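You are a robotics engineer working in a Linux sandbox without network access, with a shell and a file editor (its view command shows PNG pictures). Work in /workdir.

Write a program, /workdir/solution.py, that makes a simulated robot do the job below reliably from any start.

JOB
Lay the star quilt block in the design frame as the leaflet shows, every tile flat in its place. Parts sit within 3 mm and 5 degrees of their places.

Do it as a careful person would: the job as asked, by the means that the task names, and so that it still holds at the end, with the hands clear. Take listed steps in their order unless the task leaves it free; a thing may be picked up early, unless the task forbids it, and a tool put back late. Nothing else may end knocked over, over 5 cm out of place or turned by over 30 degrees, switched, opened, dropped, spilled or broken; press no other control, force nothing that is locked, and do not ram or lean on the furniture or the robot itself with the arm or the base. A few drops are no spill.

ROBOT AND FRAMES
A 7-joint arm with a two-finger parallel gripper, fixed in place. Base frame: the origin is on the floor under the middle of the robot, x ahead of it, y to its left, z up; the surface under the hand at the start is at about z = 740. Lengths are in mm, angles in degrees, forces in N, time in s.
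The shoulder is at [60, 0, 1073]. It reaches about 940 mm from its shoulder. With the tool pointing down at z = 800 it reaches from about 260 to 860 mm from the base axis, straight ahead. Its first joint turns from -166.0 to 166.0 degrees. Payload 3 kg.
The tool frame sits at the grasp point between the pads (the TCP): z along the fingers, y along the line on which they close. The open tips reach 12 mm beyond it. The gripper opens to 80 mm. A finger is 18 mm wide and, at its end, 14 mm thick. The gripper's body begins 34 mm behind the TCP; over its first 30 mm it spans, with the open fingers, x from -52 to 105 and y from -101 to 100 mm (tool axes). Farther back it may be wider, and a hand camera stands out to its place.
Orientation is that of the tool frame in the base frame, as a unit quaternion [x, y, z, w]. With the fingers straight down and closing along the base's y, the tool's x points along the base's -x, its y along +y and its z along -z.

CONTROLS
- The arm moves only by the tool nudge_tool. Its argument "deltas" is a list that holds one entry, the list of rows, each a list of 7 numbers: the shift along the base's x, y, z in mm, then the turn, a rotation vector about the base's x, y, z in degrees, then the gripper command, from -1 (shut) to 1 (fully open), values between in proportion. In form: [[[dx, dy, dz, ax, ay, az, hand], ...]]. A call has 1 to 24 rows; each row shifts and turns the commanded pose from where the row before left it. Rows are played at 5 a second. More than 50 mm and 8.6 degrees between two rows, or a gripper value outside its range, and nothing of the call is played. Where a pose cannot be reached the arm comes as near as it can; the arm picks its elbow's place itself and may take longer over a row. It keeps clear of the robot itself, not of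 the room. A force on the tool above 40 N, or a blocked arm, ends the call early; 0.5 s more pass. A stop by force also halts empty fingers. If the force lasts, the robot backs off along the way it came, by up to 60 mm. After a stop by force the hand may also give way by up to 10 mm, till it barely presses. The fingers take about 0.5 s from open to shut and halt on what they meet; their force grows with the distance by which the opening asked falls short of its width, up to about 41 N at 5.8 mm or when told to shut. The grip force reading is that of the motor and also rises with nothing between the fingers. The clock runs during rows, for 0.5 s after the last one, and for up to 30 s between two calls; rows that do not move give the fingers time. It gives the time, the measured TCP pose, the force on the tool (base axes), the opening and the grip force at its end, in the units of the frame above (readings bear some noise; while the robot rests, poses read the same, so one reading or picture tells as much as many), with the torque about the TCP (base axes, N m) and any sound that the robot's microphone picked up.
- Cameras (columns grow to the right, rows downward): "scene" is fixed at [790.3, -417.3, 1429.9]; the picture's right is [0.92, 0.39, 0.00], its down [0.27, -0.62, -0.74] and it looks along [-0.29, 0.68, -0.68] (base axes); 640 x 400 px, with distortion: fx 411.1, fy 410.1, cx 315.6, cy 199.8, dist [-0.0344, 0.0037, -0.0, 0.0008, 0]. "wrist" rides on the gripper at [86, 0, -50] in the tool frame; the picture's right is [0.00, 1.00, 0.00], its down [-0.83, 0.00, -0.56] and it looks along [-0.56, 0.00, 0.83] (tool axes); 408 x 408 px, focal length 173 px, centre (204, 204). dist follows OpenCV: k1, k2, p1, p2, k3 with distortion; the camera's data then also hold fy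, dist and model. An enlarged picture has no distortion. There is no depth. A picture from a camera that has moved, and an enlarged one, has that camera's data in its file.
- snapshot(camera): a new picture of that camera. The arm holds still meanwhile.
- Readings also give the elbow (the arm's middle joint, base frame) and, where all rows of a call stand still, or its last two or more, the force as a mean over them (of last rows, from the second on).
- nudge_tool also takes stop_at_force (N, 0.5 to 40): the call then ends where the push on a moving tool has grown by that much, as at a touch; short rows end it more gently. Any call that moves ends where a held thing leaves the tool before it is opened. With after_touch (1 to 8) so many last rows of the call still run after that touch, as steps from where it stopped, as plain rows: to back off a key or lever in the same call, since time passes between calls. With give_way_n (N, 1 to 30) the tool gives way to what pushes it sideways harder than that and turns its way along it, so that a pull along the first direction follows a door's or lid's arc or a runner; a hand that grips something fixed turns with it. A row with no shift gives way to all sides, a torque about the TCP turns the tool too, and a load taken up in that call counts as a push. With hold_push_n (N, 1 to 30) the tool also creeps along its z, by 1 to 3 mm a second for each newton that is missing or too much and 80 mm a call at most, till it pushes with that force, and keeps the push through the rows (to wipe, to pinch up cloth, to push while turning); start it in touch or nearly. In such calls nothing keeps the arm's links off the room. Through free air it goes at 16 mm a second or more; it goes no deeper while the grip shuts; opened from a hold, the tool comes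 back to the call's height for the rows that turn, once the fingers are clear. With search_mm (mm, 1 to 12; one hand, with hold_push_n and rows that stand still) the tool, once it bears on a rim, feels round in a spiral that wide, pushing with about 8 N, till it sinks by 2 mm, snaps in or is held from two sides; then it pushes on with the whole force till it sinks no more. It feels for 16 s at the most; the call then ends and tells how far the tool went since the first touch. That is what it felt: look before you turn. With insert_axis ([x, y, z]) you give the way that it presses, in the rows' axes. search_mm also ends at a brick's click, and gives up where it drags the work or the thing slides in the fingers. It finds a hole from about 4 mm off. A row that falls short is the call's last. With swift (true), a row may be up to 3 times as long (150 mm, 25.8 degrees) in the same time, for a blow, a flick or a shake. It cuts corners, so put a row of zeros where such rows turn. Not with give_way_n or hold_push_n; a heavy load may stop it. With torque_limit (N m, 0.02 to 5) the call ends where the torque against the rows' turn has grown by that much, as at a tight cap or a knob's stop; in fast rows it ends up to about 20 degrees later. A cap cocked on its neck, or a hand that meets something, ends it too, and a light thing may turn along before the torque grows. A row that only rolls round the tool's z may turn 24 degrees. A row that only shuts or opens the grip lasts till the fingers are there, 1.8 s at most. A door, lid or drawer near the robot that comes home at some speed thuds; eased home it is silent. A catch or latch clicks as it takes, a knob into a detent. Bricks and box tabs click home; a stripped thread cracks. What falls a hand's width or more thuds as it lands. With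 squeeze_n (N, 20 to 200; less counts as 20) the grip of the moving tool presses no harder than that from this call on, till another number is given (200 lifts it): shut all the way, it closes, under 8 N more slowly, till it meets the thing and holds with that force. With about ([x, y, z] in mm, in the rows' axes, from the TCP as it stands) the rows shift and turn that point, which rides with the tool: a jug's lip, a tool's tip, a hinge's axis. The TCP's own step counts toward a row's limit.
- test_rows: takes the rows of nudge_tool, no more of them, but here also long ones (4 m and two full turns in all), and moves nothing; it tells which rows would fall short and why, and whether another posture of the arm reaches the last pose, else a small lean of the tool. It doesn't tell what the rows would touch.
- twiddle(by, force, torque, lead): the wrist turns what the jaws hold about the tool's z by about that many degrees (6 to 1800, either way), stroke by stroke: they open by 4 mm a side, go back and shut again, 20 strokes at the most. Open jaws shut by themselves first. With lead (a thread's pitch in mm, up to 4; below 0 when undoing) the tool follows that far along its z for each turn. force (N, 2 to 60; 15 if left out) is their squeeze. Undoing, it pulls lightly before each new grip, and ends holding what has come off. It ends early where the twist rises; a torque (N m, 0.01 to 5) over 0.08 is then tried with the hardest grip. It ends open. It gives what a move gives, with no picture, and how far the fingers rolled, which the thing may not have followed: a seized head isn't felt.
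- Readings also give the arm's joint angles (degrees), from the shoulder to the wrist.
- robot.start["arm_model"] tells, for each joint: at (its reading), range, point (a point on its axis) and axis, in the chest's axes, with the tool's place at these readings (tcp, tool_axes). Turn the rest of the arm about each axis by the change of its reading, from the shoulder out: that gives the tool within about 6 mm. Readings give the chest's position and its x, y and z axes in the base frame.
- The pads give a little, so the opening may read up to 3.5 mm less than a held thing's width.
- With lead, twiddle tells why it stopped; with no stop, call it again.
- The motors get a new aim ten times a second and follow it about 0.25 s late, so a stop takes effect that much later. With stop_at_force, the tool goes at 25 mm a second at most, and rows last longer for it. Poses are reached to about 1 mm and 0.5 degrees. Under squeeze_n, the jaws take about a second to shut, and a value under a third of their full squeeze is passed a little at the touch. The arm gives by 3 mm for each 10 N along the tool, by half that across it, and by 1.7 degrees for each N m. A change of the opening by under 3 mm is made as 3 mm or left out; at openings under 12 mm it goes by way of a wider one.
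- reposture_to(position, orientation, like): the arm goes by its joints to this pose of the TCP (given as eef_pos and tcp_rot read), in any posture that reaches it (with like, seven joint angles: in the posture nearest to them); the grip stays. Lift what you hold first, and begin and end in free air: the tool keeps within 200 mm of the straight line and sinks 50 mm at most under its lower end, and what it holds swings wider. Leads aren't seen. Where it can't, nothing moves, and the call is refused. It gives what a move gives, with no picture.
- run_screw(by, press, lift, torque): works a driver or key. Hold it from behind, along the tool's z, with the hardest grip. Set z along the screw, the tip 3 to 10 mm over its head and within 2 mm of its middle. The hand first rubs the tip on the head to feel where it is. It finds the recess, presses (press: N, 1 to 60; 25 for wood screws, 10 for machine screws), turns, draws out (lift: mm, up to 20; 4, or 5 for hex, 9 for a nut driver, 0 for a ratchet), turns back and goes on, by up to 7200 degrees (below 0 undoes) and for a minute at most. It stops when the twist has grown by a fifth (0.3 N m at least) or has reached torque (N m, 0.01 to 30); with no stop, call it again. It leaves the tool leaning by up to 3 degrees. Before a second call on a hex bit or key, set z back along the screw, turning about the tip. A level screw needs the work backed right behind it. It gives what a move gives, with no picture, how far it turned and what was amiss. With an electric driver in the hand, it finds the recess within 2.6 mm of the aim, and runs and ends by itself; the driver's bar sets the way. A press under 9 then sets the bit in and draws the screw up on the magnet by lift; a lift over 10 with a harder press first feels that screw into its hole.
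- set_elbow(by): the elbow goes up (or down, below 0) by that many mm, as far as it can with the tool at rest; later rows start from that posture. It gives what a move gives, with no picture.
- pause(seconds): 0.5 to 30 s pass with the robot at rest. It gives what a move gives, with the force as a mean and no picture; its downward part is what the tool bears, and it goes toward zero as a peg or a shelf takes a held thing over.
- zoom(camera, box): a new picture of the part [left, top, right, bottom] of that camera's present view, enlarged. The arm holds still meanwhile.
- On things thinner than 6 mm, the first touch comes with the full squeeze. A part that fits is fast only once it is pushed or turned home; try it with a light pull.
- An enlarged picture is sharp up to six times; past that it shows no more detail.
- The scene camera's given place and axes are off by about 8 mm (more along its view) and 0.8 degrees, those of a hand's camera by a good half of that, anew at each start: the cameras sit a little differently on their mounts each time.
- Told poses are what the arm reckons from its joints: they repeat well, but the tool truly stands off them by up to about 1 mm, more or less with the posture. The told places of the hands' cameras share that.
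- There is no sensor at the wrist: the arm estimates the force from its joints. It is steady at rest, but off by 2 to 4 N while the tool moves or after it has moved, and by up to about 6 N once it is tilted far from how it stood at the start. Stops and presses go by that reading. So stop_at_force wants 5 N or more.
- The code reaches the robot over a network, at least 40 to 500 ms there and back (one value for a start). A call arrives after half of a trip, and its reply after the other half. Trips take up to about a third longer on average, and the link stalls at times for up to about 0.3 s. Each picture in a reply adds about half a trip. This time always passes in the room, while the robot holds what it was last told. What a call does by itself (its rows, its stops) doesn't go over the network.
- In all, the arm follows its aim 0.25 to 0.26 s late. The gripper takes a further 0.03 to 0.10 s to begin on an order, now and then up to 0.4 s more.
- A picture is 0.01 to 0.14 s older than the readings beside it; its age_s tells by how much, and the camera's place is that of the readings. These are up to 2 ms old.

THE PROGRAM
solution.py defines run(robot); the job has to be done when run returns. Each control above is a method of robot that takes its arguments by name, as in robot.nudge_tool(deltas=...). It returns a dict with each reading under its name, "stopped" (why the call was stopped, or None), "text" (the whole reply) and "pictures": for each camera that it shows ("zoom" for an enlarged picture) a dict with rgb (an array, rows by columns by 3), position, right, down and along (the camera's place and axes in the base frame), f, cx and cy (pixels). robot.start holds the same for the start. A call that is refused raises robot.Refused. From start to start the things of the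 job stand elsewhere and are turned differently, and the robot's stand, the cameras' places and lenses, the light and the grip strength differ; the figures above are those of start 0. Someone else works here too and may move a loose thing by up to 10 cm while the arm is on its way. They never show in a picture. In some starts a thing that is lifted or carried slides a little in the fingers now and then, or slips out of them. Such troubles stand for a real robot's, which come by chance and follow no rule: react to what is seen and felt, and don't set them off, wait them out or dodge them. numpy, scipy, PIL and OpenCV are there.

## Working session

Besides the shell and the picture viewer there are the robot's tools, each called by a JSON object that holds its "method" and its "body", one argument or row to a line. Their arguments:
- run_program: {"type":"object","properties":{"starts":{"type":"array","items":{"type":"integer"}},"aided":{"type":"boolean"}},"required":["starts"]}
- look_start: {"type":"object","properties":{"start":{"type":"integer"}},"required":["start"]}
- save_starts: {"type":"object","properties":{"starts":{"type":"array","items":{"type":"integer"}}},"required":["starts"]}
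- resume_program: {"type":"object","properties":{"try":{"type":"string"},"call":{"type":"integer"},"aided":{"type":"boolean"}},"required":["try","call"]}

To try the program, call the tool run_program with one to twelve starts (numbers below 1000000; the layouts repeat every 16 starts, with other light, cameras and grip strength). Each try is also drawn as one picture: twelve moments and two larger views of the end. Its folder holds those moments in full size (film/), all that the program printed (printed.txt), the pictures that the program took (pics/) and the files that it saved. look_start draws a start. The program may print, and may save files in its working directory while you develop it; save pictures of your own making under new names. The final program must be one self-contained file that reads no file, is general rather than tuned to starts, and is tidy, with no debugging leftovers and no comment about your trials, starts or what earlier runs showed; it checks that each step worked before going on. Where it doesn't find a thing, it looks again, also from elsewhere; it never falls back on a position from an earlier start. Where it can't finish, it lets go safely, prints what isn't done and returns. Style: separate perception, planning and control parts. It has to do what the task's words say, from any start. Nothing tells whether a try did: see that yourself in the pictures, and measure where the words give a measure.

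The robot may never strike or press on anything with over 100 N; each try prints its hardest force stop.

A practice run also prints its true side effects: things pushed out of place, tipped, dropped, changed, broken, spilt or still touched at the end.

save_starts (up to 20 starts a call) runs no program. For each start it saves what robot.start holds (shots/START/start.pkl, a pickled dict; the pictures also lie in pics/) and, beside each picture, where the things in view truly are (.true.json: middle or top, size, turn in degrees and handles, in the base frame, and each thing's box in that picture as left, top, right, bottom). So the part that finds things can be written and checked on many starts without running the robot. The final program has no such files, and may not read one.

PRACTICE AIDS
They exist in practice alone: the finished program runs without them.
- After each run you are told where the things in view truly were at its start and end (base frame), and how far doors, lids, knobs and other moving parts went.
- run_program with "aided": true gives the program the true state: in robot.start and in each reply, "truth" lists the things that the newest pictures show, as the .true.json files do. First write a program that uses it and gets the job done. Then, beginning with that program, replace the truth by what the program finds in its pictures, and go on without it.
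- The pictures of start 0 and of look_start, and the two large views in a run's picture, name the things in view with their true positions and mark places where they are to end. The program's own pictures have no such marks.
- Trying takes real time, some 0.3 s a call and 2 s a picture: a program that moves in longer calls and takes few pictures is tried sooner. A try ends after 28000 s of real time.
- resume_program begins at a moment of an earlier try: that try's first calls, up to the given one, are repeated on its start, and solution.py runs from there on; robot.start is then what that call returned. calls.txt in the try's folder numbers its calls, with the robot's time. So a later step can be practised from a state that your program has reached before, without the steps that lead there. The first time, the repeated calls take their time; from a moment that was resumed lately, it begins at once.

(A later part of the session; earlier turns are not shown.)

```bash
cd /workdir; sed -n 420,530p src/2_perception.py; cat src/3_planning.py
```

```text
    def errors(x):
        return np.concatenate([trace.errors(*unpack(x)) for trace in traces])

    traces = []
    for view, outline in zip(views, outlines):
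        outline = outline @ flat(0, 0, 0, 90 * round((yaw_of(frame) - yaw_of(outline)) / 90))
        outline = fit_frame([view], outline, (20, 20, 15, 2, 2, 5), (14, 6, 3)).pose
        traces.append(trace_frame(view, outline, 1.5))
    x = np.zeros(9)
    x = least_squares(lambda v: np.r_[errors(v) / EDGE_NOISE, v / spread], x, loss="soft_l1").x
    x = least_squares(lambda v: np.r_[robust(errors(v)), v / spread], x).x
    pose, correction = unpack(x)
    shares = [agreement([trace], trace.errors(pose, correction))[1] for trace in traces]
    return correction, Fit(pose, agreement(traces, errors(x))[0], min(shares))


LYING, TUMBLED = (4, 4, 0.3, 0.3, 0.3, 6), (5, 5, 6, 10, 10, 10)
GRIPPED, FIXED = (1.5, 1.5, 0.2, 0.2, 0.2, 3), (0.25, 0.25, 0.25, 0.3, 0.3, 0.5)
LAID, SETTLED = (1.5, 1.5, 0.8, 0.5, 0.5, 2), (1.0, 1.0, 0.5, 0.5, 0.5, 1)


def convincing(fit):
    return fit is not None and fit.count >= 22 and fit.share >= 0.5


def refit_tile(views, kind, guess, spread, solids=(), reaches=(5, 2, 1)):
    """Fits a tile near its expected pose, or freely where that explains its edges clearly better."""
    expected = fit_tile(views, kind, guess, spread, reaches, solids)
    free = max((fit_tile(views, kind, start, TUMBLED, wide, solids)
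                for start, wide in ((expected.pose, (3, 1.5, 1)), (guess, (10, 5, 2, 1)))),
               key=lambda fit: fit.count)
    return free if free.count > 1.12 * expected.count + 4 else expected


def locate_lying(view, kind, near, others):
    """Fits the tile that lies on the mat nearest to a pose, or gives None."""
    poses = [pose for pose in find_tiles(view, kind, (near[:2, 3] - 190, near[:2, 3] + 190))
             if all(apart(pose, other) > 25 for other in others)]
    if not poses:
        return None
    fit = refit_tile([view], kind, min(poses, key=lambda pose: apart(pose, near)), LYING)
    return fit if convincing(fit) else None


def locate_tumbled(views, kind, guesses, others, solids):
    """Fits a tile freely to views from several sides, from the best of some guesses."""
    fits = [fit_tile(views, kind, guess, TUMBLED, reaches, solids)
            for guess in guesses for reaches in ((4, 2, 1), (10, 5, 2, 1))]
    fits = [fit for fit in fits if convincing(fit) and fit.pose[2, 3] > TABLE - 3
            and all(np.linalg.norm(fit.pose[:3, 3] - other[:3, 3]) > 7 for other in others)]
    return max(fits, key=lambda fit: fit.count, default=None)


def lies_in(place, kind, pose):
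    """Whether a tile at this pose lies flat in a place."""
    error = inverse(place) @ pose
    return (np.hypot(*error[:2, 3]) < 1.9 and abs(error[2, 3]) < 1.6 and slope_of(error) < 2.0
            and abs(wrap(yaw_of(error), kind.period)) < 2.8)


class Eyes:
    """Takes pictures and keeps what is known of the two cameras."""

    def __init__(self, robot, arm):
        self.robot, self.arm = robot, arm
        self.mount = inverse(arm.pose) @ told_pose(robot.start["pictures"]["wrist"])
        self.mount_equations = [np.c_[np.zeros((3, 3)), 0.3 * np.eye(3), np.zeros(3)]]
        self.corrections = {"scene": np.eye(4), "wrist": np.eye(4)}
        self.gains = {"scene": None, "wrist": None}

    def view(self, camera, picture):
        if self.gains[camera] is None:
            self.gains[camera] = white_balance(np.asarray(picture["rgb"]))
        gains = self.gains[camera] if self.gains[camera] is not None else np.float32(0.01)
        if camera == "wrist":
            tool = told_pose(picture) @ inverse(self.mount)
            boxes = [*finger_boxes(self.arm.reading["grip_width"]), PALM]
            covers = [transform(tool, box_corners(box)) for box in boxes]
        else:
            tool = self.arm.pose
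            covers = arm_solids(tool, self.arm.reading["elbow"])
        return View(picture, self.corrections[camera], gains, tool, covers)

    def look(self, camera="wrist"):
        picture = self.robot.snapshot(camera=camera)["pictures"][camera]
        if camera == "wrist":
            self.refine_mount(told_pose(picture))
        return self.view(camera, picture)

    def refine_mount(self, camera):
        """Splits the way from the TCP to the camera into its mount and a bias of the arm's reading."""
        axes = camera[:3, :3] @ self.mount[:3, :3].T
        self.mount_equations.append(np.c_[axes, np.eye(3), camera[:3, 3] - self.arm.reading["eef_pos"]])
        equations = np.vstack(self.mount_equations)
        solution = np.linalg.lstsq(equations[:, :6], equations[:, 6], rcond=None)[0]
        self.mount[:3, 3] = solution[:3]
        self.arm.set_bias(solution[3:])

    def close_up(self, view, kind, *poses):
        """An enlarged picture of a tile, at any of some poses, in a view of the wrist camera."""
        pixels = view.project(np.vstack([transform(pose, at_height(1.25 * kind.outline, PLATE))
                                         for pose in poses]))
        side = len(view.rgb)
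        size = int(np.clip(np.ptp(pixels, axis=0).max(), side / 6 + 1, side))
        left, top = np.clip((pixels.min(axis=0) + pixels.max(axis=0) - size) / 2, 0, side - size)
        box = [int(left), int(top), int(left) + size, int(top) + size]
        return self.view("wrist", self.robot.zoom(camera="wrist", box=box)["pictures"]["zoom"])


# ----------------------------------------------------------------------------------------------
# Planning
# ----------------------------------------------------------------------------------------------

OPENING = 25.0
FINGERS_BOX, LOAD_BOX = ((-11, 11), (-36, 36), (-34, 12)), ((-45, 45), (-45, 45), (-34, 25))
TILTS = (0, 4, 8, 12, 16, 20, 24, 28, 32, 35, 38, 41)
HEADROOM = 12.0
LEAFLET_MARGIN = 18.0
SPOTS = np.array([SHOULDER[:2] + radius * np.array([np.cos(angle), np.sin(angle)])
                  for radius in range(460, 781, 20) for angle in np.radians(np.arange(-140, 141, 2))])


def tool_pose(position, heading, tilt=0.0):
    """The hand with its camera toward `heading` and its fingers leaning that way by `tilt`."""
    return flat(*position, heading) @ np.diag([1, -1, -1, 1]) @ motion([0, 0, 0, 0, tilt, 0])


def bearing_of(pose):
    x, y = pose[:2, 3] - SHOULDER[:2]
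    return np.degrees(np.arctan2(y, x))


def radius_of(pose):
    return np.linalg.norm(pose[:2, 3] - SHOULDER[:2])


def polar(radius, bearing, z):
    return transform(flat(*SHOULDER[:2], 0, bearing), [radius, 0, z])


def heading_of(tool):
    """The hand's heading, counted so that the wrist can turn from any one to any other."""
    heading, bearing = np.degrees(np.arctan2(tool[1, 1], tool[0, 1])) + 90, bearing_of(tool)
    return bearing + 45 + (heading - bearing - 45) % 360


def reach_left(tool, slack=0.0):
    """How far the arm could still stretch at this pose; below 0 if it can't take the pose."""
    roll, radius, tilt = heading_of(tool) - bearing_of(tool), radius_of(tool), slope_of(tool)
    outward = tool[:2, 2] @ (tool[:2, 3] - SHOULDER[:2]) / radius
    if not 80 - slack <= roll <= 372 + slack or radius < 270 - slack:
        return -np.inf
    if tilt > 5 + slack and radius < 430:
        return -np.inf
    if tilt > 13 + slack and (radius < 560 - 4 * slack or outward < 0.5 * np.sin(np.radians(tilt))):
        return -np.inf
    return ARM_SPAN - np.linalg.norm(wrist_of(tool) - SHOULDER)


def grip_pose(tile, heading, tilt):
    """The hand on a tile's knob, with the finger tips just clear of the cloth."""
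    lean = np.radians(tilt)
    height = PLATE + 2.0 + FINGER_TIP * np.cos(lean) + FINGER_HALF * abs(np.sin(lean))
    back = (height - (PLATE + KNOB_TOP) / 2 - 1.5) * np.tan(lean)
    return tile @ flat(0, 0, 0, heading - yaw_of(tile)) @ tool_pose([-back, 0, height], 0, tilt)


def between(start, goal, step=45.0, turn=8.0):
    """Even steps along the straight way from one pose of the hand to another."""
    headings = heading_of(start), heading_of(goal)
    first, last = (flat(0, 0, 0, -heading)[:3, :3] @ pose[:3, :3]
                   for heading, pose in zip(headings, (start, goal)))
    lean = Rotation.from_matrix(last @ first.T).as_rotvec(degrees=True)
    shift, swing = goal[:3, 3] - start[:3, 3], headings[1] - headings[0]
    count = int(max(np.linalg.norm(shift) / step, (abs(swing) + np.linalg.norm(lean)) / turn)) + 1
    return [flat(*(start[:3, 3] + share * shift), headings[0] + share * swing)
            @ motion([0, 0, 0, *(share * lean)]) @ make_pose(np.zeros(3), first)
            for share in np.arange(1, count + 1) / count]


def gap(tool, boxes, points):
    """The least distance from some points to boxes that ride with the hand; below 0 inside."""
    if not len(points):
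        return np.inf
    boxes, local = np.array(boxes, float), (points - tool[:3, 3]) @ tool[:3, :3]
    beyond = np.maximum(boxes[:, None, :, 0] - local, local - boxes[:, None, :, 1])
    return beyond.max(axis=2).min()


@dataclass
class Move:
    """How to take a tile and where to put it: in a slot, turned by `turn`, or else at a spot."""
    grip: np.ndarray
    slot: Slot = None
    turn: float = 0.0
    spot: np.ndarray = None


class World:
    """What is known of the table."""

    def __init__(self):
        self.frame = self.leaflet = None
        self.slots, self.tiles = [], []
        self.bare = np.zeros(len(SPOTS), bool)

    def empty_slots(self, kind):
        return [slot for slot in self.slots if slot.kind is kind and not slot.filled]

    def placed(self, without=None):
        """The kind and pose of each tile, loose or laid."""
        return ([(tile.kind, tile.pose) for tile in self.tiles if tile is not without]
                + [(slot.kind, self.frame @ slot.pose) for slot in self.slots if slot.filled])

    def solids(self, without=None):
        return [solid for kind, pose in self.placed(without) for solid in tile_solids(kind, pose)]

    def knobs_round(self, place):
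        """The knobs that may hide the edges of a tile at this place."""
        return [tile_solids(kind, pose)[1] for kind, pose in self.placed() if apart(pose, place) > 15]

    def like(self, tile):
        """The poses of the other tiles of the same kind."""
        return [pose for kind, pose in self.placed(tile) if kind is tile.kind]

    def off_frame(self, points):
        """How far points on the table lie outside the frame."""
        return np.abs(transform(inverse(self.frame), points)[..., :2]).max(axis=-1) - FRAME_OUTER

    def goal(self, move):
        if move.slot is None:
            return move.spot
        return self.frame @ move.slot.pose @ flat(0, 0, 0, move.turn)


class Planner:
    """Chooses grips, places and ways for the hand, around all but the tile that it is to move."""

    def __init__(self, world, tile=None):
        self.world, self.tile = world, tile
        self.tall, self.low = np.zeros((0, 3)), np.zeros((0, 3))
        if world.leaflet is not None:
            grid = np.meshgrid(np.linspace(-LEAFLET_HALF, LEAFLET_HALF, 22),
                               np.linspace(0, LEAFLET_LENGTH, 16))
            self.tall = transform(leaflet_face(world.leaflet),
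                                  at_height(np.stack(grid, axis=-1).reshape(-1, 2), 0))
        if world.frame is not None:
            side = [(x, y, FRAME_TOP) for x in (FRAME_INNER, FRAME_OUTER) for y in range(-105, 106, 10)]
            parts = [transform(world.frame @ flat(0, 0, 0, turn), side) for turn in (0, 90, 180, 270)]
            for _, pose in world.placed(tile):
                doubt = 0.5 if world.off_frame(pose[:3, 3]) < 0 else 5.0
                parts.append(transform(pose, at_height(circle(KNOB_RADIUS + doubt), KNOB_TOP)))
            self.low = np.vstack(parts)

    def carry_height(self):
        """The height at which the underside of a carried tile clears all that lies about."""
        return self.low[:, 2].max(initial=TABLE + FRAME_FLOOR + KNOB_TOP) + HEADROOM

    def raised(self, tool, tile):
        return shifted(tool, z=max(self.carry_height() - tile[2, 3], 25.0))

    def room(self, tool, front=LOAD_BOX):
        """The hand's distance from the leaflet, beyond the margin that is kept."""
        return gap(tool, [front, *HAND_BOXES], self.tall) - LEAFLET_MARGIN

    def strain(self, tool, slack=0.0):
        """How awkward a pose at a knob is; infinite where the hand can't be there."""
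        spare = reach_left(tool, slack)
        if spare < 1.5 - slack / 4:
            return np.inf
        near = self.low[np.linalg.norm(self.low[:, :2] - tool[:2, 3], axis=1) < 160]
        fingers = gap(tool, finger_boxes(OPENING), near[near[:, 2] > tool[2, 3] - FINGER_TIP - 2])
        body = min(gap(tool, HAND_BOXES[:1], near),
                   transform(tool, box_corners(HAND_BOXES[0]))[:, 2].min() - TABLE - PLATE)
        room = self.room(tool, FINGERS_BOX)
        if min(fingers, body, room) < 1.0 - slack / 2:
            return np.inf
        return (3 * (1 - ramp(spare, 0, 14)) ** 2 + 2 * (1 - ramp(fingers, 0, 7))
                + (1 - ramp(body, 0, 8)) + (1 - ramp(room, 0, 25)) + slope_of(tool) / 12)

    def blindness(self, pose, tool):
        """What it costs that the fingers hide one edge of a triangle from the camera."""
        facing = wrap(heading_of(tool) - yaw_of(pose) - 45, 180)
        return (self.tile.kind.period == 360) * 1.2 * ramp(abs(facing), 10, 40)

    def grips(self, pose, hand):
        """The ways to take a tile at this pose, as (cost, pose of the hand), the best first."""
        tilts = TILTS if slope_of(pose) < 3 else (-24, -16, -8, *TILTS[:7])
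        found = []
        for tilt in tilts:
            for heading in bearing_of(pose) + np.arange(0, 360, 10):
                tool = grip_pose(pose, heading, tilt)
                swing = abs(heading_of(tool) - heading_of(hand))
                cost = self.strain(tool) + self.blindness(pose, tool) + abs(tilt) / 24 + swing / 200
                found.append((cost, tool))
        return sorted((grip for grip in found if grip[0] < np.inf), key=lambda grip: grip[0])

    def into_slot(self, pose, grips):
        """The best move that takes the tile from this pose straight to a free slot, or None."""
        kind, best, least = self.tile.kind, None, np.inf
        for cost, grip in grips:
            if cost >= least:
                break
            hold = inverse(pose) @ grip
            for slot in self.world.empty_slots(kind):
                for turn in range(0, 360, kind.period):
                    move = Move(grip, slot, turn)
                    tool = self.world.goal(move) @ hold
                    total = cost + abs(heading_of(tool) - heading_of(grip)) / 200
                    if total < least:
                        total += self.strain(tool)
                    if total < least:
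                        best, least = move, total
        return best

    def free_spots(self, near):
        """Bare places on the mat with room for a tile, the nearest first."""
        spots = at_height(SPOTS[self.world.bare], TABLE)
        spots = spots[self.world.off_frame(spots) > 60]
        for _, pose in self.world.placed(self.tile):
            spots = spots[np.linalg.norm(spots[:, :2] - pose[:2, 3], axis=1) > 95]
        return spots[np.argsort(np.linalg.norm(spots - near[:3, 3], axis=1))]

    def onto_mat(self, pose, grips):
        """A move to a spot on the mat from which the tile can go to a slot, or None."""
        tries = 0
        for _, grip in grips[:4]:
            hold = inverse(pose) @ grip
            for spot in self.free_spots(pose)[:120]:
                swing = bearing_of(flat(*spot)) - bearing_of(pose)
                for turn in (0, -30, 15, -60, 60, 120, 180):
                    goal = flat(*spot, yaw_of(pose) + swing + turn)
                    if radius_of(goal) > 770 or self.strain(goal @ hold) > self.strain(grip) + 1.5:
                        continue
                    if self.into_slot(goal, self.grips(goal, goal @ hold)):
                        return Move(grip, spot=goal)
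                    tries += 1
                    if tries > 12:
                        return None
        return None

    def plan(self, hand):
        """The next move for the tile, or None if there is no safe one."""
        pose = self.tile.pose
        grips = self.grips(pose, hand)
        return self.into_slot(pose, grips) or self.onto_mat(pose, grips)

    def viewpoints(self, place):
        """Poses of the hand from which its camera shows a place, from different sides."""
        bearing, found = bearing_of(place), []
        for turn in (180, 260, 100, 330):
            for inward in range(0, 240, 20):
                position = polar(max(radius_of(place) - inward, 330), bearing, TABLE + 115 + inward / 3)
                tool = tool_pose(position, bearing + turn)
                if reach_left(tool) > 5 and self.room(tool, FINGERS_BOX) > 0:
                    found.append(tool)
                    break
        return found

    def route(self, start, goal, upright=False):
        """Steps from one raised pose of the hand to another, in reach and clear of the leaflet."""
        def drawn_in(tool, by):
            position = polar(max(radius_of(tool) - by, 330), bearing_of(tool), tool[2, 3])
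            return (tool_pose(position, heading_of(tool)) if upright
                    else make_pose(position, tool[:3, :3]))

        def worst(poses):
            return min(min(self.room(pose), reach_left(pose, 8.0), 0.0) for pose in poses)

        routes, enough = [], worst([start, goal]) - 1.0
        for first, last in [(0, 0), (0, 80), (80, 0), (80, 80), (0, 160), (160, 0), (160, 160),
                            (260, 260)]:
            stops = [start, *(drawn_in(tool, by) for tool, by in ((start, first), (goal, last)) if by),
                     goal]
            routes.append([pose for a, b in zip(stops, stops[1:]) for pose in between(a, b)])
            if worst(routes[-1]) >= enough:
                return routes[-1]
        return max(routes, key=worst)
```

```bash
cd /workdir; cat src/4_control.py
```

```text
# ----------------------------------------------------------------------------------------------
# Control
# ----------------------------------------------------------------------------------------------

TOUCH = 8.0
KNOB_WIDTHS = (8.5, 15.5)
LOW_HOVER = PLATE + 3.5


class Trouble(Exception):
    """A step that did not work."""


class Arm:
    """Plays paths of poses, and keeps track of the commanded pose, from which the rows count."""

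    def __init__(self, robot):
        self.robot, self.reading = robot, robot.start
        self.bias = np.zeros(3)
        self.aim = self.pose
        self.opening, self.holding = OPENING, False

    @property
    def pose(self):
        return make_pose(self.bias + self.reading["eef_pos"],
                         Rotation.from_quat(self.reading["tcp_rot"]).as_matrix())

    def set_bias(self, bias):
        self.aim, self.bias = shifted(self.aim, *(bias - self.bias)), bias

    def has_knob(self):
        return KNOB_WIDTHS[0] < self.reading["grip_width"] < KNOB_WIDTHS[1]

    def follow(self, poses, **options):
        """Whether the hand got to the end of the path."""
        for first in range(0, len(poses), 24):
            path = [self.aim, *poses[first:first + 24]]
            rows = [[*(b[:3, 3] - a[:3, 3]).tolist(), *six_of(b @ inverse(a))[3:].tolist(),
                     self.opening / 40 - 1] for a, b in zip(path, path[1:])]
            self.reading = self.robot.nudge_tool(deltas=[rows], **options)
            arrived = self.track(path)
            if self.holding and not self.has_knob():
                self.holding = False
                raise Trouble("the tile slipped out of the fingers")
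            if not arrived:
                return False
        return True

    def track(self, path):
        pose, stopped = self.pose, bool(self.reading["stopped"])
        aim = path[-1]
        if stopped:
            aim = min(path, key=lambda step: np.linalg.norm(step[:3, 3] - pose[:3, 3]))
            aim = shifted(aim, z=pose[2, 3] - aim[2, 3])
        offset = six_of(inverse(aim) @ pose)
        close = np.linalg.norm(offset[:3]) < 4 and np.linalg.norm(offset[3:]) < 2
        self.aim = aim @ motion(0.2 * offset) if close else pose
        return close and not stopped

    def move(self, poses):
        if not self.follow(poses):
            raise Trouble("the hand did not get where it was sent")

    def rise_to(self, z):
        if z > self.aim[2, 3] + 3:
            self.move(between(self.aim, shifted(self.aim, z=z - self.aim[2, 3]), 25))

    def lower(self, goal, step):
        """Feels its way down to a pose; gives the height above it at which the hand ends."""
        for _ in range(2):
            arrived = self.follow(between(self.aim, goal, step), stop_at_force=TOUCH)
            if arrived or self.pose[2, 3] - goal[2, 3] < 1.5:
                break
        return self.pose[2, 3] - goal[2, 3]

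    def shut(self):
        self.opening = 0.0
        self.follow([self.aim])
        self.holding = self.has_knob()
        if not self.holding:
            raise Trouble("the fingers did not shut on a knob")

    def open(self):
        self.opening, self.holding = OPENING, False
        for _ in range(3):
            if self.reading["grip_width"] > OPENING - 4:
                return
            self.follow([self.aim])


class Job:
    """Surveys the table, lays the tiles step by step and checks the block."""

    def __init__(self, robot):
        self.arm, self.world = Arm(robot), World()
        self.eyes = Eyes(robot, self.arm)
        self.hold = None

    def run(self):
        self.survey()
        for _ in range(3):
            for kind in STEPS:
                self.lay_all(kind)
            if self.inspect():
                return
        raise Trouble("the block does not pass its check")

    # Getting about

    def go(self, goal, tile=None):
        planner = Planner(self.world, tile)
        self.arm.move(planner.route(self.arm.aim, goal, upright=not self.arm.holding))

    def clear(self):
        """Lifts the hand to where it, and what it may hold, passes over the tiles."""
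        self.arm.rise_to(Planner(self.world).carry_height() + KNOB_TOP)

    def views_from_afar(self):
        """Pictures of both cameras, with the hand at one high viewpoint after another."""
        yield self.eyes.look("scene")
        middle = bearing_of(self.arm.aim if self.world.frame is None else self.world.frame)
        for bearing in middle + np.array([0, -30, -55, 30, 55]):
            self.go(tool_pose(polar(560, bearing, TABLE + 295), bearing + 180))
            yield self.eyes.look("wrist")
            yield self.eyes.look("scene")

    def views_of(self, place):
        """Pictures of the hand's camera of one place, from one side after another."""
        self.clear()
        for viewpoint in Planner(self.world).viewpoints(place):
            self.go(viewpoint)
            yield self.eyes.look()

    # Surveying

    def survey(self):
        for camera, picture in self.eyes.robot.start["pictures"].items():
            self.eyes.view(camera, picture)
        self.seek_frame()
        self.calibrate_cameras()
        for view in self.views_from_afar():
            mirrored = self.note_leaflet(view)
            if mirrored is not None:
                self.world.slots = star_slots(mirrored)
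                self.note_tiles(view)
                return
        raise Trouble("the leaflet can't be read")

    def seek_frame(self):
        for view in self.views_from_afar():
            if self.note_frame(view):
                if self.world.leaflet is None:
                    self.note_leaflet(view)
                return
        raise Trouble("the design frame is not to be seen")

    def note_frame(self, view):
        """Takes the frame's rough pose from a view, keeping the way round that it is counted."""
        found, known = find_frame(view), self.world.frame
        if found is not None:
            quarters = 0 if known is None else round((yaw_of(known) - yaw_of(found)) / 90)
            self.world.frame = found @ flat(0, 0, 0, 90 * quarters)
        return found is not None

    def note_leaflet(self, view):
        """Takes the leaflet's pose from a view; gives whether its star is mirrored, or None."""
        for leaflet in find_leaflet(view, self.world.frame):
            read = read_diagram(view, leaflet)
            if read is not None:
                self.world.leaflet = leaflet @ flat(read[1][0], 0, 0)
                return read[0]
        return None

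    def calibrate_cameras(self):
        """Finds how the cameras truly sit, from views of the empty frame."""
        world, eyes = self.world, self.eyes
        for _ in range(3):
            views, outlines = [], []
            for inward, aside, height, turn in ((20, 0, 175, 180), (0, 25, 130, 110),
                                                (15, 0, 85, 180), (10, -25, 140, 250)):
                bearing = bearing_of(world.frame)
                position = transform(flat(*world.frame[:3, 3], bearing), [-inward, aside, height])
                self.go(tool_pose(position, bearing + turn))
                view = eyes.look()
                if self.note_frame(view) or views:
                    views.append(view)
                    outlines.append(world.frame)
            if len(views) >= 3:
                correction, fit = calibrate(views, outlines, world.frame, WRIST_DOUBT)
                if fit.share > 0.75:
                    eyes.corrections["wrist"], world.frame = correction, fit.pose
                    break
            self.seek_frame()
        else:
            raise Trouble("the hand's camera can't be calibrated on the frame")
        bearing = bearing_of(world.frame)
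        self.go(tool_pose(polar(400, bearing, TABLE + 260), bearing + 200))
        for view in self.views_from_afar():
            outline = find_frame(view) if view.distortion is not None else None
            if outline is not None:
                correction, fit = calibrate([view], [outline], world.frame, SCENE_DOUBT)
                if fit.share > 0.6:
                    eyes.corrections["scene"] = correction
                    return

    def note_tiles(self, view):
        """Brings the list of loose tiles and the map of bare mat up to date with a view."""
        world = self.world
        world.bare |= view.shows_mat(SPOTS, 50) > 0.95
        world.tiles = [tile for tile in world.tiles if view.shows_mat(tile.pose[:2, 3], 12) < 0.8]
        bounds = view.mat_bounds(40)
        for kind in STEPS if bounds else ():
            for pose in find_tiles(view, kind, bounds, [leaflet_solid(world.leaflet)]):
                known = any(tile.kind is kind and apart(tile.pose, pose) < 35 for tile in world.tiles)
                if not known and world.off_frame(pose[:3, 3]) > 10 and radius_of(pose) < 1000:
                    world.tiles.append(Tile(kind, pose))

    def note_strays(self, view, kind):
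        """Adds to the list what may be a tile that lies in the frame or on other tiles."""
        world = self.world
        others = [pose for other, pose in world.placed() if other is kind]
        bounds = world.frame[:2, 3] - 600, world.frame[:2, 3] + 600
        for spot in stray_blobs(view, kind, bounds, others, [leaflet_solid(world.leaflet)])[0]:
            pose = flat(*spot[:2], TABLE + FRAME_FLOOR)
            if world.off_frame(spot) < 30 or any(apart(pose, tile.pose) < 70 and tile.kind is not kind
                                                 for tile in world.tiles):
                world.tiles.append(Tile(kind, pose, failures=1))

    def measure_frame(self, view, solids):
        """Refines the frame's pose as seen from here; gives whether it was where it was thought."""
        world = self.world
        fit = fit_frame([view], world.frame, (0.7, 0.7, 0.2, 0.1, 0.1, 0.2), (3, 1.5), solids)
        if fit.share > 0.6 or fit.count + 8 > fit.count / max(fit.share, 0.01):
            world.frame = flat(*fit.pose[:2, 3], TABLE, yaw_of(fit.pose))
            return True
        self.arm.rise_to(TABLE + 150)
        view = self.eyes.look()
        if not self.note_frame(view):
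            self.seek_frame()
            return False
        fit = fit_frame([view], world.frame, (6, 6, 0.2, 0.1, 0.1, 3), (9, 4, 1.5), world.solids())
        world.frame = flat(*fit.pose[:2, 3], TABLE, yaw_of(fit.pose))
        return False

    # Laying

    def lay_all(self, kind):
        """One step of the leaflet."""
        for _ in range(6 + 4 * len(self.world.empty_slots(kind))):
            if not self.world.empty_slots(kind):
                return
            tile = self.choose(kind)
            try:
                while tile in self.world.tiles:
                    self.shift(tile)
            except Trouble as trouble:
                print(f"A {kind.name} tile needs another go: {trouble}.")
                tile.failures += 1
                self.recover(tile)
        if self.world.empty_slots(kind):
            raise Trouble(f"a {kind.name} tile can't be laid")

    def choose(self, kind):
        """The loose tile to lay next; looks round until one shows that has given little trouble."""
        world, tiles = self.world, []
        for count, view in enumerate(self.views_from_afar()):
            self.note_tiles(view)
            if count > 0:
                self.note_strays(view, kind)
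            tiles = [tile for tile in world.tiles if tile.kind is kind]
            if any(tile.failures < 2 + count // 3 for tile in tiles):
                break
        if not tiles:
            raise Trouble(f"no {kind.name} tile is to be seen")
        return min(tiles, key=lambda tile: (tile.failures - 3 * (not tile.on_mat),
                                            -radius_of(tile.pose)))

    def shift(self, tile):
        """Takes a tile and puts it in a slot, or at a spot from which it can get there."""
        if not tile.on_mat:
            self.examine(tile)
            if self.accept(tile):
                return
        move = self.approach(tile)
        self.take(tile, move)
        self.put(tile, move)
        if move.slot is not None:
            self.check(tile)

    def approach(self, tile):
        """Goes over a tile until the camera finds it there; gives the move for it."""
        off = np.inf
        for _ in range(5):
            planner = Planner(self.world, tile)
            move = planner.plan(self.arm.aim)
            if move is None:
                raise Trouble("the hand can't get at it")
            above = planner.raised(move.grip, tile.pose)
            if off < 12 and np.linalg.norm(six_of(inverse(self.arm.aim) @ above)[3:]) < 14:
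                return move
            self.go(above, tile)
            before = tile.pose
            off = apart(before, tile.pose) if self.locate(tile) else np.inf
        raise Trouble("it does not stay where it was seen")

    def locate(self, tile):
        """Measures a loose tile anew; gives whether that could be done from where the hand is."""
        view = self.eyes.look()
        if tile.on_mat:
            fit = locate_lying(view, tile.kind, tile.pose, self.world.like(tile))
        else:
            fit = fit_tile([self.eyes.close_up(view, tile.kind, tile.pose)], tile.kind, tile.pose,
                           SETTLED, (3, 1.5, 1), self.world.knobs_round(tile.pose))
        if convincing(fit):
            tile.pose = fit.pose
        else:
            self.examine(tile)
        return convincing(fit)

    def examine(self, tile):
        """Finds a tile near where it is thought to be, however it lies, from two sides or more."""
        world, kind = self.world, tile.kind
        others, views, guesses = world.like(tile), [], []
        for wide in self.views_of(tile.pose):
            bounds = tile.pose[:2, 3] - 220, tile.pose[:2, 3] + 220
            spots, shown = stray_blobs(wide, kind, bounds, others, [leaflet_solid(world.leaflet)])
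            if not spots:
                continue
            spot = min(spots, key=lambda spot: apart(flat(*spot), tile.pose))
            found = guess_tumbled(wide, kind, spot, shown)
            if found:
                guesses += found
                views.append(self.eyes.close_up(wide, kind, *found))
            if len(views) > 1:
                fit = locate_tumbled(views, kind, guesses, others, world.knobs_round(guesses[0]))
                if fit is not None:
                    tile.pose = fit.pose
                    return
        if world.off_frame(tile.pose[:3, 3]) < 30 or not tile.on_mat:
            world.tiles.remove(tile)
        raise Trouble("it is not where it was seen")

    def take(self, tile, move):
        arm = self.arm
        arm.move(between(arm.aim, shifted(move.grip, z=20)))
        if arm.lower(move.grip, 5.0) > 4:
            raise Trouble("the fingers met something on their way down")
        arm.shut()
        view = self.eyes.look()
        centred = tile.pose.copy()
        centred[:3, 3] -= view.tool[:3, 1] * (inverse(view.tool) @ tile.pose)[1, 3]
        view = self.eyes.close_up(view, tile.kind, centred)
        fit = refit_tile([view], tile.kind, centred, GRIPPED)
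        self.hold = inverse(view.tool) @ (fit.pose if convincing(fit) else centred)
        arm.move(between(arm.aim, Planner(self.world, tile).raised(arm.aim, tile.pose), 25))

    def measure_hold(self, tile, wide):
        """Notes whether and how the tile has slid in the fingers."""
        view = self.eyes.close_up(wide, tile.kind, wide.tool @ self.hold)
        fit = refit_tile([view], tile.kind, view.tool @ self.hold, FIXED)
        if convincing(fit):
            self.hold = inverse(view.tool) @ fit.pose

    def put(self, tile, move):
        """Carries the held tile over its goal, lines it up, and lowers it until it lies there."""
        arm, world = self.arm, self.world

        def target():
            tool = world.goal(move) @ inverse(self.hold)
            if Planner(world, tile).strain(tool, slack=4.0) == np.inf:
                self.set_down(tile)
                raise Trouble("the hand can't bring it to its place as it is held")
            return tool

        low, landings = False, 0
        for _ in range(12):
            tool = target()
            if low:
                arm.lower(shifted(tool, z=LOW_HOVER), 5.0)
            else:
                self.clear()
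                self.go(Planner(world, tile).raised(tool, world.goal(move)), tile)
            view = self.eyes.look()
            self.measure_hold(tile, view)
            solids = [*world.solids(tile), *tile_solids(tile.kind, view.tool @ self.hold)]
            steady = move.slot is None or self.measure_frame(view, solids)
            change = six_of(inverse(tool) @ target())
            off = max(np.linalg.norm(change[:3]), np.linalg.norm(change[3:]))
            if not steady or off > 4:
                low = False
            elif not low:
                low = True
            elif off < 1.5:
                landings += 1
                if arm.lower(shifted(target(), z=-0.3), 2.5) < 1.9 or landings == 3:
                    break
                arm.rise_to(tool[2, 3] + LOW_HOVER)
        else:
            raise Trouble("it can't be lined up with its place")
        tile.pose = arm.pose @ self.hold
        self.let_go()

    def let_go(self):
        self.hold = None
        self.arm.open()
        self.clear()

    def set_down(self, tile):
        """Puts the held tile on the nearest bare mat, so that it can be taken afresh."""
        arm, planner = self.arm, Planner(self.world, tile)
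        self.clear()
        held = arm.aim @ self.hold
        for spot in planner.free_spots(held):
            level = flat(*spot, yaw_of(held)) @ inverse(self.hold)
            kept = shifted(arm.aim, *(spot - held[:3, 3]))
            tools = [tool for tool in (level, kept) if planner.strain(tool) < np.inf]
            if tools:
                self.go(planner.raised(tools[0], flat(*spot)), tile)
                arm.lower(tools[0], 4.0)
                break
        else:
            arm.lower(shifted(arm.aim, z=TABLE - held[2, 3]), 4.0)
        tile.pose = arm.pose @ self.hold
        self.let_go()

    def recover(self, tile):
        """Leaves the hand empty and clear, and notes where a tile that it had may be."""
        if self.arm.holding:
            try:
                self.set_down(tile)
            except Trouble:
                self.arm.holding = False
        if self.hold is not None:
            fallen = self.arm.pose @ self.hold
            tile.pose = flat(*fallen[:2, 3], TABLE + FRAME_FLOOR, yaw_of(fallen))
        self.let_go()

    # Checking

    def fit_laid(self, wide, kind, pose):
        view = self.eyes.close_up(wide, kind, pose)
        return refit_tile([view], kind, pose, LAID, self.world.knobs_round(pose))

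    def accept(self, tile):
        """Counts a tile as laid if it lies flat in an empty slot; gives whether it does."""
        for slot in self.world.empty_slots(tile.kind):
            if lies_in(self.world.frame @ slot.pose, tile.kind, tile.pose):
                slot.filled = True
                self.world.tiles.remove(tile)
                return True
        return False

    def check(self, tile):
        view = self.eyes.look()
        self.measure_frame(view, self.world.solids())
        fit = self.fit_laid(view, tile.kind, tile.pose)
        if convincing(fit):
            tile.pose = fit.pose
        if not (convincing(fit) and self.accept(tile)):
            raise Trouble("it does not seem to lie flat in its place")

    def inspect(self):
        """Looks over the whole block; tiles that are out of place count as loose again."""
        world, doubtful = self.world, list(self.world.slots)
        for view in self.views_of(world.frame):
            if not self.measure_frame(view, world.solids()):
                continue
            for slot in list(doubtful):
                place = world.frame @ slot.pose
                fit = self.fit_laid(view, slot.kind, place)
                if convincing(fit) and lies_in(place, slot.kind, fit.pose):
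                    doubtful.remove(slot)
            if not doubtful:
                return True
        for slot in doubtful:
            slot.filled = False
            world.tiles.append(Tile(slot.kind, world.frame @ slot.pose))
        return False

    def finish(self):
        """Lets go of anything still held, and draws the hand back from the work."""
        arm = self.arm
        if arm.holding:
            arm.lower(shifted(arm.aim, z=TABLE + KNOB_TOP - arm.aim[2, 3]), 4.0)
        self.let_go()
        arm.rise_to(TABLE + 150)
        bearing = bearing_of(arm.aim)
        self.go(tool_pose(polar(430, bearing, TABLE + 260), heading_of(arm.aim)))


def run(robot):
    job = Job(robot)
    for part in (job.run, job.finish):
        try:
            part()
        except (Trouble, robot.Refused) as trouble:
            print(f"Stopped: {trouble}.")
    missing = [slot.kind.name for slot in job.world.slots if not slot.filled]
    if missing or not job.world.slots:
        print("Not done: tiles still to lay:", ", ".join(missing) or "all")
    else:
        print("The star quilt block is laid.")
```

```bash
cd /workdir; ls dev; cat dev/devtail.py dev/load.py dev/rp.py dev/t_plan.py dev/build.sh; nproc; free -g; ls runs
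```

```text
an1.py
an10.py
an11.py
an2.py
an3.py
an4.py
an5.py
an6.py
an7.py
an8.py
an9.py
base.py
build.sh
col.py
col2.py
col3.py
col4.py
col5.py
devtail.py
geo.py
lay.py
leaf.py
load.py
plot.py
rp.py
sheet.py
t_coarse.py
t_fine.py
t_fine2.py
t_fine3.py
t_plan.py
tilegeo.py
tomo.py


# ---- dev logging ----
import pickle as _pk, time as _tm, traceback as _tb
np.set_printoptions(precision=2, suppress=True, linewidth=200)
_log = open('log.txt', 'w'); _print = print
def print(*a):
    _print(*a, file=_log, flush=True)
    if not str(a[0]).startswith(' '): _print(f"[{_D['n']}]", *a)
_D = dict(n=0, truth=None, fits=[], pic=None)
def _tp(t):
    P = flat(t['centre'][0], t['centre'][1], t['foot_top_z'][0], t['yaw'])
    return P @ flat(-12.2, -12.2, 0) if 'triangle' in t['name'] else P
class _R:
    def __init__(s, r): s.r = r; s.start = r.start; s.Refused = r.Refused
    def __getattr__(s, k):
        def f(**a):
            _D['n'] += 1
            o = getattr(s.r, k)(**a)
            if o.get('truth'): _D['truth'] = o['truth']
            if k == 'nudge_tool':
                d = np.sum(a['deltas'][0], axis=0)
                print(f"  #{_D['n']} {o['clock']} rows {len(a['deltas'][0])} d", d[:3].round(1), 'at', o['eef_pos'], 'F', o['wrist_force'], 'w', o['grip_width'], 'q', np.round(o['joint angles']).astype(int), o['stopped'] or '', *[l for l in o['text'].split('\n') if 'sound' in l or 'short' in l])
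            else: _D['pic'] = _D['n']
            return o
        return f
_view0 = Eyes.view
def _view(s, c, p):
    v = _view0(s, c, p); v.n = _D['n']; v.cam = c; v.gains = s.gains[c]; return v
Eyes.view = _view
def _vd(v): return dict(n=v.n, cam=v.cam, corr=v.correction, gains=v.gains, tool=v.tool, covers=v.covers)
def _wrap(name, show):
    f0 = globals()[name]
    def f(*a, **k):
        t = _tm.process_time(); o = f0(*a, **k)
        try: show(o, _tm.process_time() - t, *a, **k)
        except Exception: _tb.print_exc()
        return o
    globals()[name] = f
def _truth_err(kind, pose):
    c = [t for t in _D['truth'] or [] if t['name'].startswith(kind.name)]
    if not c: return ''
    t = min(c, key=lambda t: apart(_tp(t), pose)); P = _tp(t)
    return f"| truth off {(pose[:3, 3] - P[:3, 3]).round(1)} {wrap(yaw_of(pose) - yaw_of(P), kind.period):.1f} tilt {t['tilt']}"
def _s_refit(o, t, views, kind, guess, spread, solids=(), **k):
    print(f"    refit@{views[0].n} {kind.name} sp{spread[0]} d", six_of(inverse(guess) @ o.pose), o.count, f"{o.share:.2f} z {o.pose[2, 3]:.1f} sl {slope_of(o.pose):.1f} {t:.1f}s", _truth_err(kind, o.pose))
    _D['fits'].append(dict(what='tile', view=_vd(views[0]), kind=kind.name, guess=guess, spread=spread, solids=list(solids), pose=o.pose, count=o.count, share=o.share, truth=_D['truth']))
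_wrap('refit_tile', _s_refit)
def _s_frame(o, t, views, guess, spread, reaches, solids=()):
    if spread[0] == 20: return
    print(f"    frame@{views[0].n} d", six_of(inverse(guess) @ o.pose), o.count, f"{o.share:.2f}", 'at', six_of(o.pose)[[0, 1, 5]])
    _D['fits'].append(dict(what='frame', view=_vd(views[0]), guess=guess, spread=spread, solids=list(solids), pose=o.pose, count=o.count, share=o.share, truth=_D['truth']))
_wrap('fit_frame', _s_frame)
_wrap('calibrate', lambda o, t, *a: print('    calib', six_of(o[0]), six_of(o[1].pose)[[0, 1, 5]], o[1].count, round(o[1].share, 2)))
_wrap('locate_lying', lambda o, t, view, kind, near, *a: print(f'    locate@{view.n}' if o is not None and apart(o.pose, near) < 20 else f'MOVED@{view.n} from {near[:2, 3].round()}', None if o is None else six_of(o.pose), f'{t:.1f}s'))
def _s_tumbled(o, t, views, kind, guesses, others, solids):
    print(f'tumbled@{[v.n for v in views]}', None if o is None else f'{six_of(o.pose)} sl {slope_of(o.pose):.1f} {o.count} {o.share:.2f} ' + _truth_err(kind, o.pose), f'{t:.1f}s')
    _D['fits'].append(dict(what='tumbled', view=_vd(views[0]), views=[_vd(v) for v in views], kind=kind.name, guesses=guesses, others=others, solids=solids, pose=o and o.pose, truth=_D['truth']))
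_wrap('locate_tumbled', _s_tumbled)
_mh0 = Job.measure_hold
def _mh(s, tile, *a):
    h = s.hold; o = _mh0(s, tile, *a); d = six_of(inverse(h) @ s.hold)
    if np.abs(d).max() > 1: print('SLID', tile.kind.name, d, 'hold', s.hold[:3, 3])
    return o
Job.measure_hold = _mh
_plan0 = Planner.plan
def _plan(s, hand):
    t = _tm.process_time(); m = _plan0(s, hand)
    if m is None: print('   plan none', six_of(s.tile.pose))
    else:
        tool = s.world.goal(m) @ inverse(s.tile.pose) @ m.grip
        print(f"   plan {s.tile.kind.name} at", six_of(s.tile.pose)[[0, 1, 5]], f"r {radius_of(m.grip):.0f} roll {heading_of(m.grip) - bearing_of(m.grip):.0f} tilt {slope_of(m.grip):.0f} strain {s.strain(m.grip):.1f} ->", 'spot' if m.slot is None else f'slot {s.world.slots.index(m.slot)}', tool[:2, 3].round(), f"roll {heading_of(tool) - bearing_of(tool):.0f} strain {s.strain(tool):.1f} {_tm.process_time() - t:.1f}s")
    return m
Planner.plan = _plan
_nt0 = Job.note_tiles
def _nt(s, view):
    t = _tm.process_time(); _nt0(s, view)
    print(f'   tiles@{view.n}', *[f"{t.kind.name[0]}({t.pose[0, 3]:.0f},{t.pose[1, 3]:.0f})" + '!' * t.failures for t in s.world.tiles], f'{_tm.process_time() - t:.1f}s')
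    _D['fits'].append(dict(what='tiles', view=_vd(view), frame=s.world.frame, leaflet=s.world.leaflet, truth=_D['truth']))
Job.note_tiles = _nt
_lg0 = Job.let_go
def _lg(s):
    if s.hold is not None: print('   release; in frame', six_of(inverse(s.world.frame) @ s.arm.pose @ s.hold), 'bias', *s.arm.bias.round(1).astype(str))
    _lg0(s)
Job.let_go = _lg
_run0 = run
def run(robot):
    t = _tm.time()
    try: _run0(_R(robot))
    finally:
        _pk.dump(_D['fits'], open('fits.pkl', 'wb')); print('real time', round(_tm.time() - t))
import sys,types,pickle,json,time,numpy as np,cv2,glob
from PIL import Image
from sheet import sheet
np.set_printoptions(precision=2,suppress=True,linewidth=170)
src=''.join(open(f).read() for f in sorted(glob.glob('/workdir/src/[0-9]_*.py')))
S=types.ModuleType('S'); sys.modules['S']=S; exec(compile(src,'S','exec'),S.__dict__)
def start(s): return pickle.load(open(f'/workdir/shots/{s}/start.pkl','rb'))
def truth(s):
    T=json.load(open(f'/workdir/shots/{s}/pics/000_scene.true.json'))['things']
    return T
def true_pose(t):
    P=S.flat(t['centre'][0],t['centre'][1],740,t['yaw'])
    if 'triangle' in t['name']: P=P@S.flat(-12.2,-12.2,0)
    return P
def draw(view,items,scale=1):
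    im=np.clip(view.rgb*115,0,255).astype(np.uint8)
    im=cv2.resize(im,None,fx=scale,fy=scale,interpolation=cv2.INTER_CUBIC)
    for pts,col in items:
        p=(view.project(pts)+.5)*scale-.5
        cv2.polylines(im,[np.clip(p*16,-1e6,1e6).astype(np.int32)],True,col,1,cv2.LINE_AA,4)
    return im
def tile_line(kind,pose): return S.transform(pose,S.at_height(kind.outline,S.PLATE))
def frame_line(pose): return S.transform(pose,S.at_height(S.SQUARE/29.7*105,16))
def leaf_line(pose): return S.transform(S.leaflet_face(pose),[[-210,0,0],[210,0,0],[210,297,0],[-210,297,0]])
from load import *
import os
def pic(path):
    j=json.load(open(path[:-4]+'.json')); j['rgb']=np.array(Image.open(path).convert('RGB')); return j
if __name__=='__main__':
    print({k:v for k,v in pic('/workdir/runs/006_start6/pics/008_zoom.png').items() if k!='rgb'})
KIND={k.name:k for k in S.STEPS}
def fits(run): return pickle.load(open(f'/workdir/runs/{run}/fits.pkl','rb'))
import functools
@functools.lru_cache(None)
def picmap(run):
    calls=[int(l.split()[0]) for l in open(f'/workdir/runs/{run}/calls.txt') if l.split() and l.split()[0].isdigit() and ('snapshot' in l or 'zoom' in l)]
    files=sorted((f for f in glob.glob(f'/workdir/runs/{run}/pics/*.png') if not os.path.basename(f).startswith('000')),key=lambda f:int(os.path.basename(f).split('_')[0]))
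    if len(calls)!=len(files): print('picmap',run,len(calls),len(files))
    return dict(zip(calls,files))
def view(run,vd):
    f=picmap(run)[vd['n']] if vd['n']>0 else f"/workdir/runs/{run}/pics/000_{vd['cam']}.png"
    return S.View(pic(f),vd['corr'],vd['gains'],vd['tool'],vd['covers'])
def overlay(v,kind,pose,solids=(),reach=1.5,scale=1,extra=()):
    im=draw(v,[(tile_line(kind,pose),(255,0,255)),*extra],scale)
    for u in S.trace_tile(v,kind,pose,reach,solids).found: cv2.circle(im,(int(round((u[0]+.5)*scale)),int(round((u[1]+.5)*scale))),1,(0,255,255),-1)
    return im
from load import *
for s in range(16):
    d=start(s); T=truth(s); w=S.World(); w.frame=true_pose(T[0]); w.slots=S.star_slots(False)
    tool=S.make_pose(d['eef_pos'],S.Rotation.from_quat(d['tcp_rot']).as_matrix()); pic=d['pictures']['scene']
    v=S.View(pic,np.eye(4),S.white_balance(pic['rgb']),tool,S.arm_solids(tool,d['elbow']))
    F=S.find_frame(v); v.correction,_=S.calibrate([v],[F],w.frame,S.SCENE_DOUBT)
    L=S.find_leaflet(v,w.frame)[0]; r=S.read_diagram(v,L); w.leaflet=L@S.flat(r[1][0] if r else 0,0,0)
    w.bare|=v.shows_mat(S.SPOTS,50)>.95
    det=[(k,P) for k in S.STEPS for P in S.find_tiles(v,k,v.mat_bounds(40),solids=[S.leaflet_solid(w.leaflet)])]
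    w.tiles=[S.Tile([k for k in S.STEPS if t['name'].startswith(k.name)][0],true_pose(t)) for t in T if 'tile' in t['name']]
    fp=[(k.name,P[:2,3]) for k,P in det if min(S.apart(P,t.pose) for t in w.tiles if t.kind is k)>20]
    out=[]; hand=S.shifted(S.grip_pose(w.frame,S.bearing_of(w.frame)+180,0),z=44); t0=time.time()
    for k in S.STEPS:
        for tile in sorted([t for t in w.tiles if t.kind is k],key=lambda t:-S.radius_of(t.pose)):
            for _ in range(3):
                p=S.Planner(w,tile); m=p.plan(hand)
                if m is None: out.append(k.name[0]+'NONE'); break
                g=w.goal(m); tool=g@S.inverse(tile.pose)@m.grip
                a,b=p.raised(m.grip,tile.pose),p.raised(tool,g)
                R=p.route(hand,a,True)+p.route(a,b); hand=b
                bad=min(min(p.room(q),S.reach_left(q,8)) for q in R)
                out.append(f"{k.name[0]}{S.slope_of(m.grip):.0f}{'>' if m.slot is None else ''}/{p.strain(m.grip)+p.strain(tool):.0f}/{len(R)}"+(f'BAD{bad:.0f}' if bad<0 else ''))
                if m.slot: m.slot.filled=True; w.tiles.remove(tile); break
                tile.pose=g
    print(s,r and r[0],len(det),fp,w.bare.sum(),*out,f'{time.time()-t0:.0f}s')
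cd /workdir; cat src/[0-9]_*.py > solution.py; [ "$1" = dev ] && cat dev/devtail.py >> solution.py; python3 -m py_compile solution.py && wc -l solution.py; rm -rf __pycache__
2
               total        used        free      shared  buff/cache   available
Mem:               3           0           3           0           0           3
Swap:              0           0           0
002_start0
003_start13
003_start2
004_start0
005_start0
005_start12
005_start14
005_start8
006_start14
006_start5
006_start6
007_start0
007_start12
007_start14
007_start6
008_start14
009_start14
010_start17
010_start18
010_start19
010_start20
010_start21
010_start23
010_start24
010_start25
010_start26
010_start27
010_start29
010_start31
```

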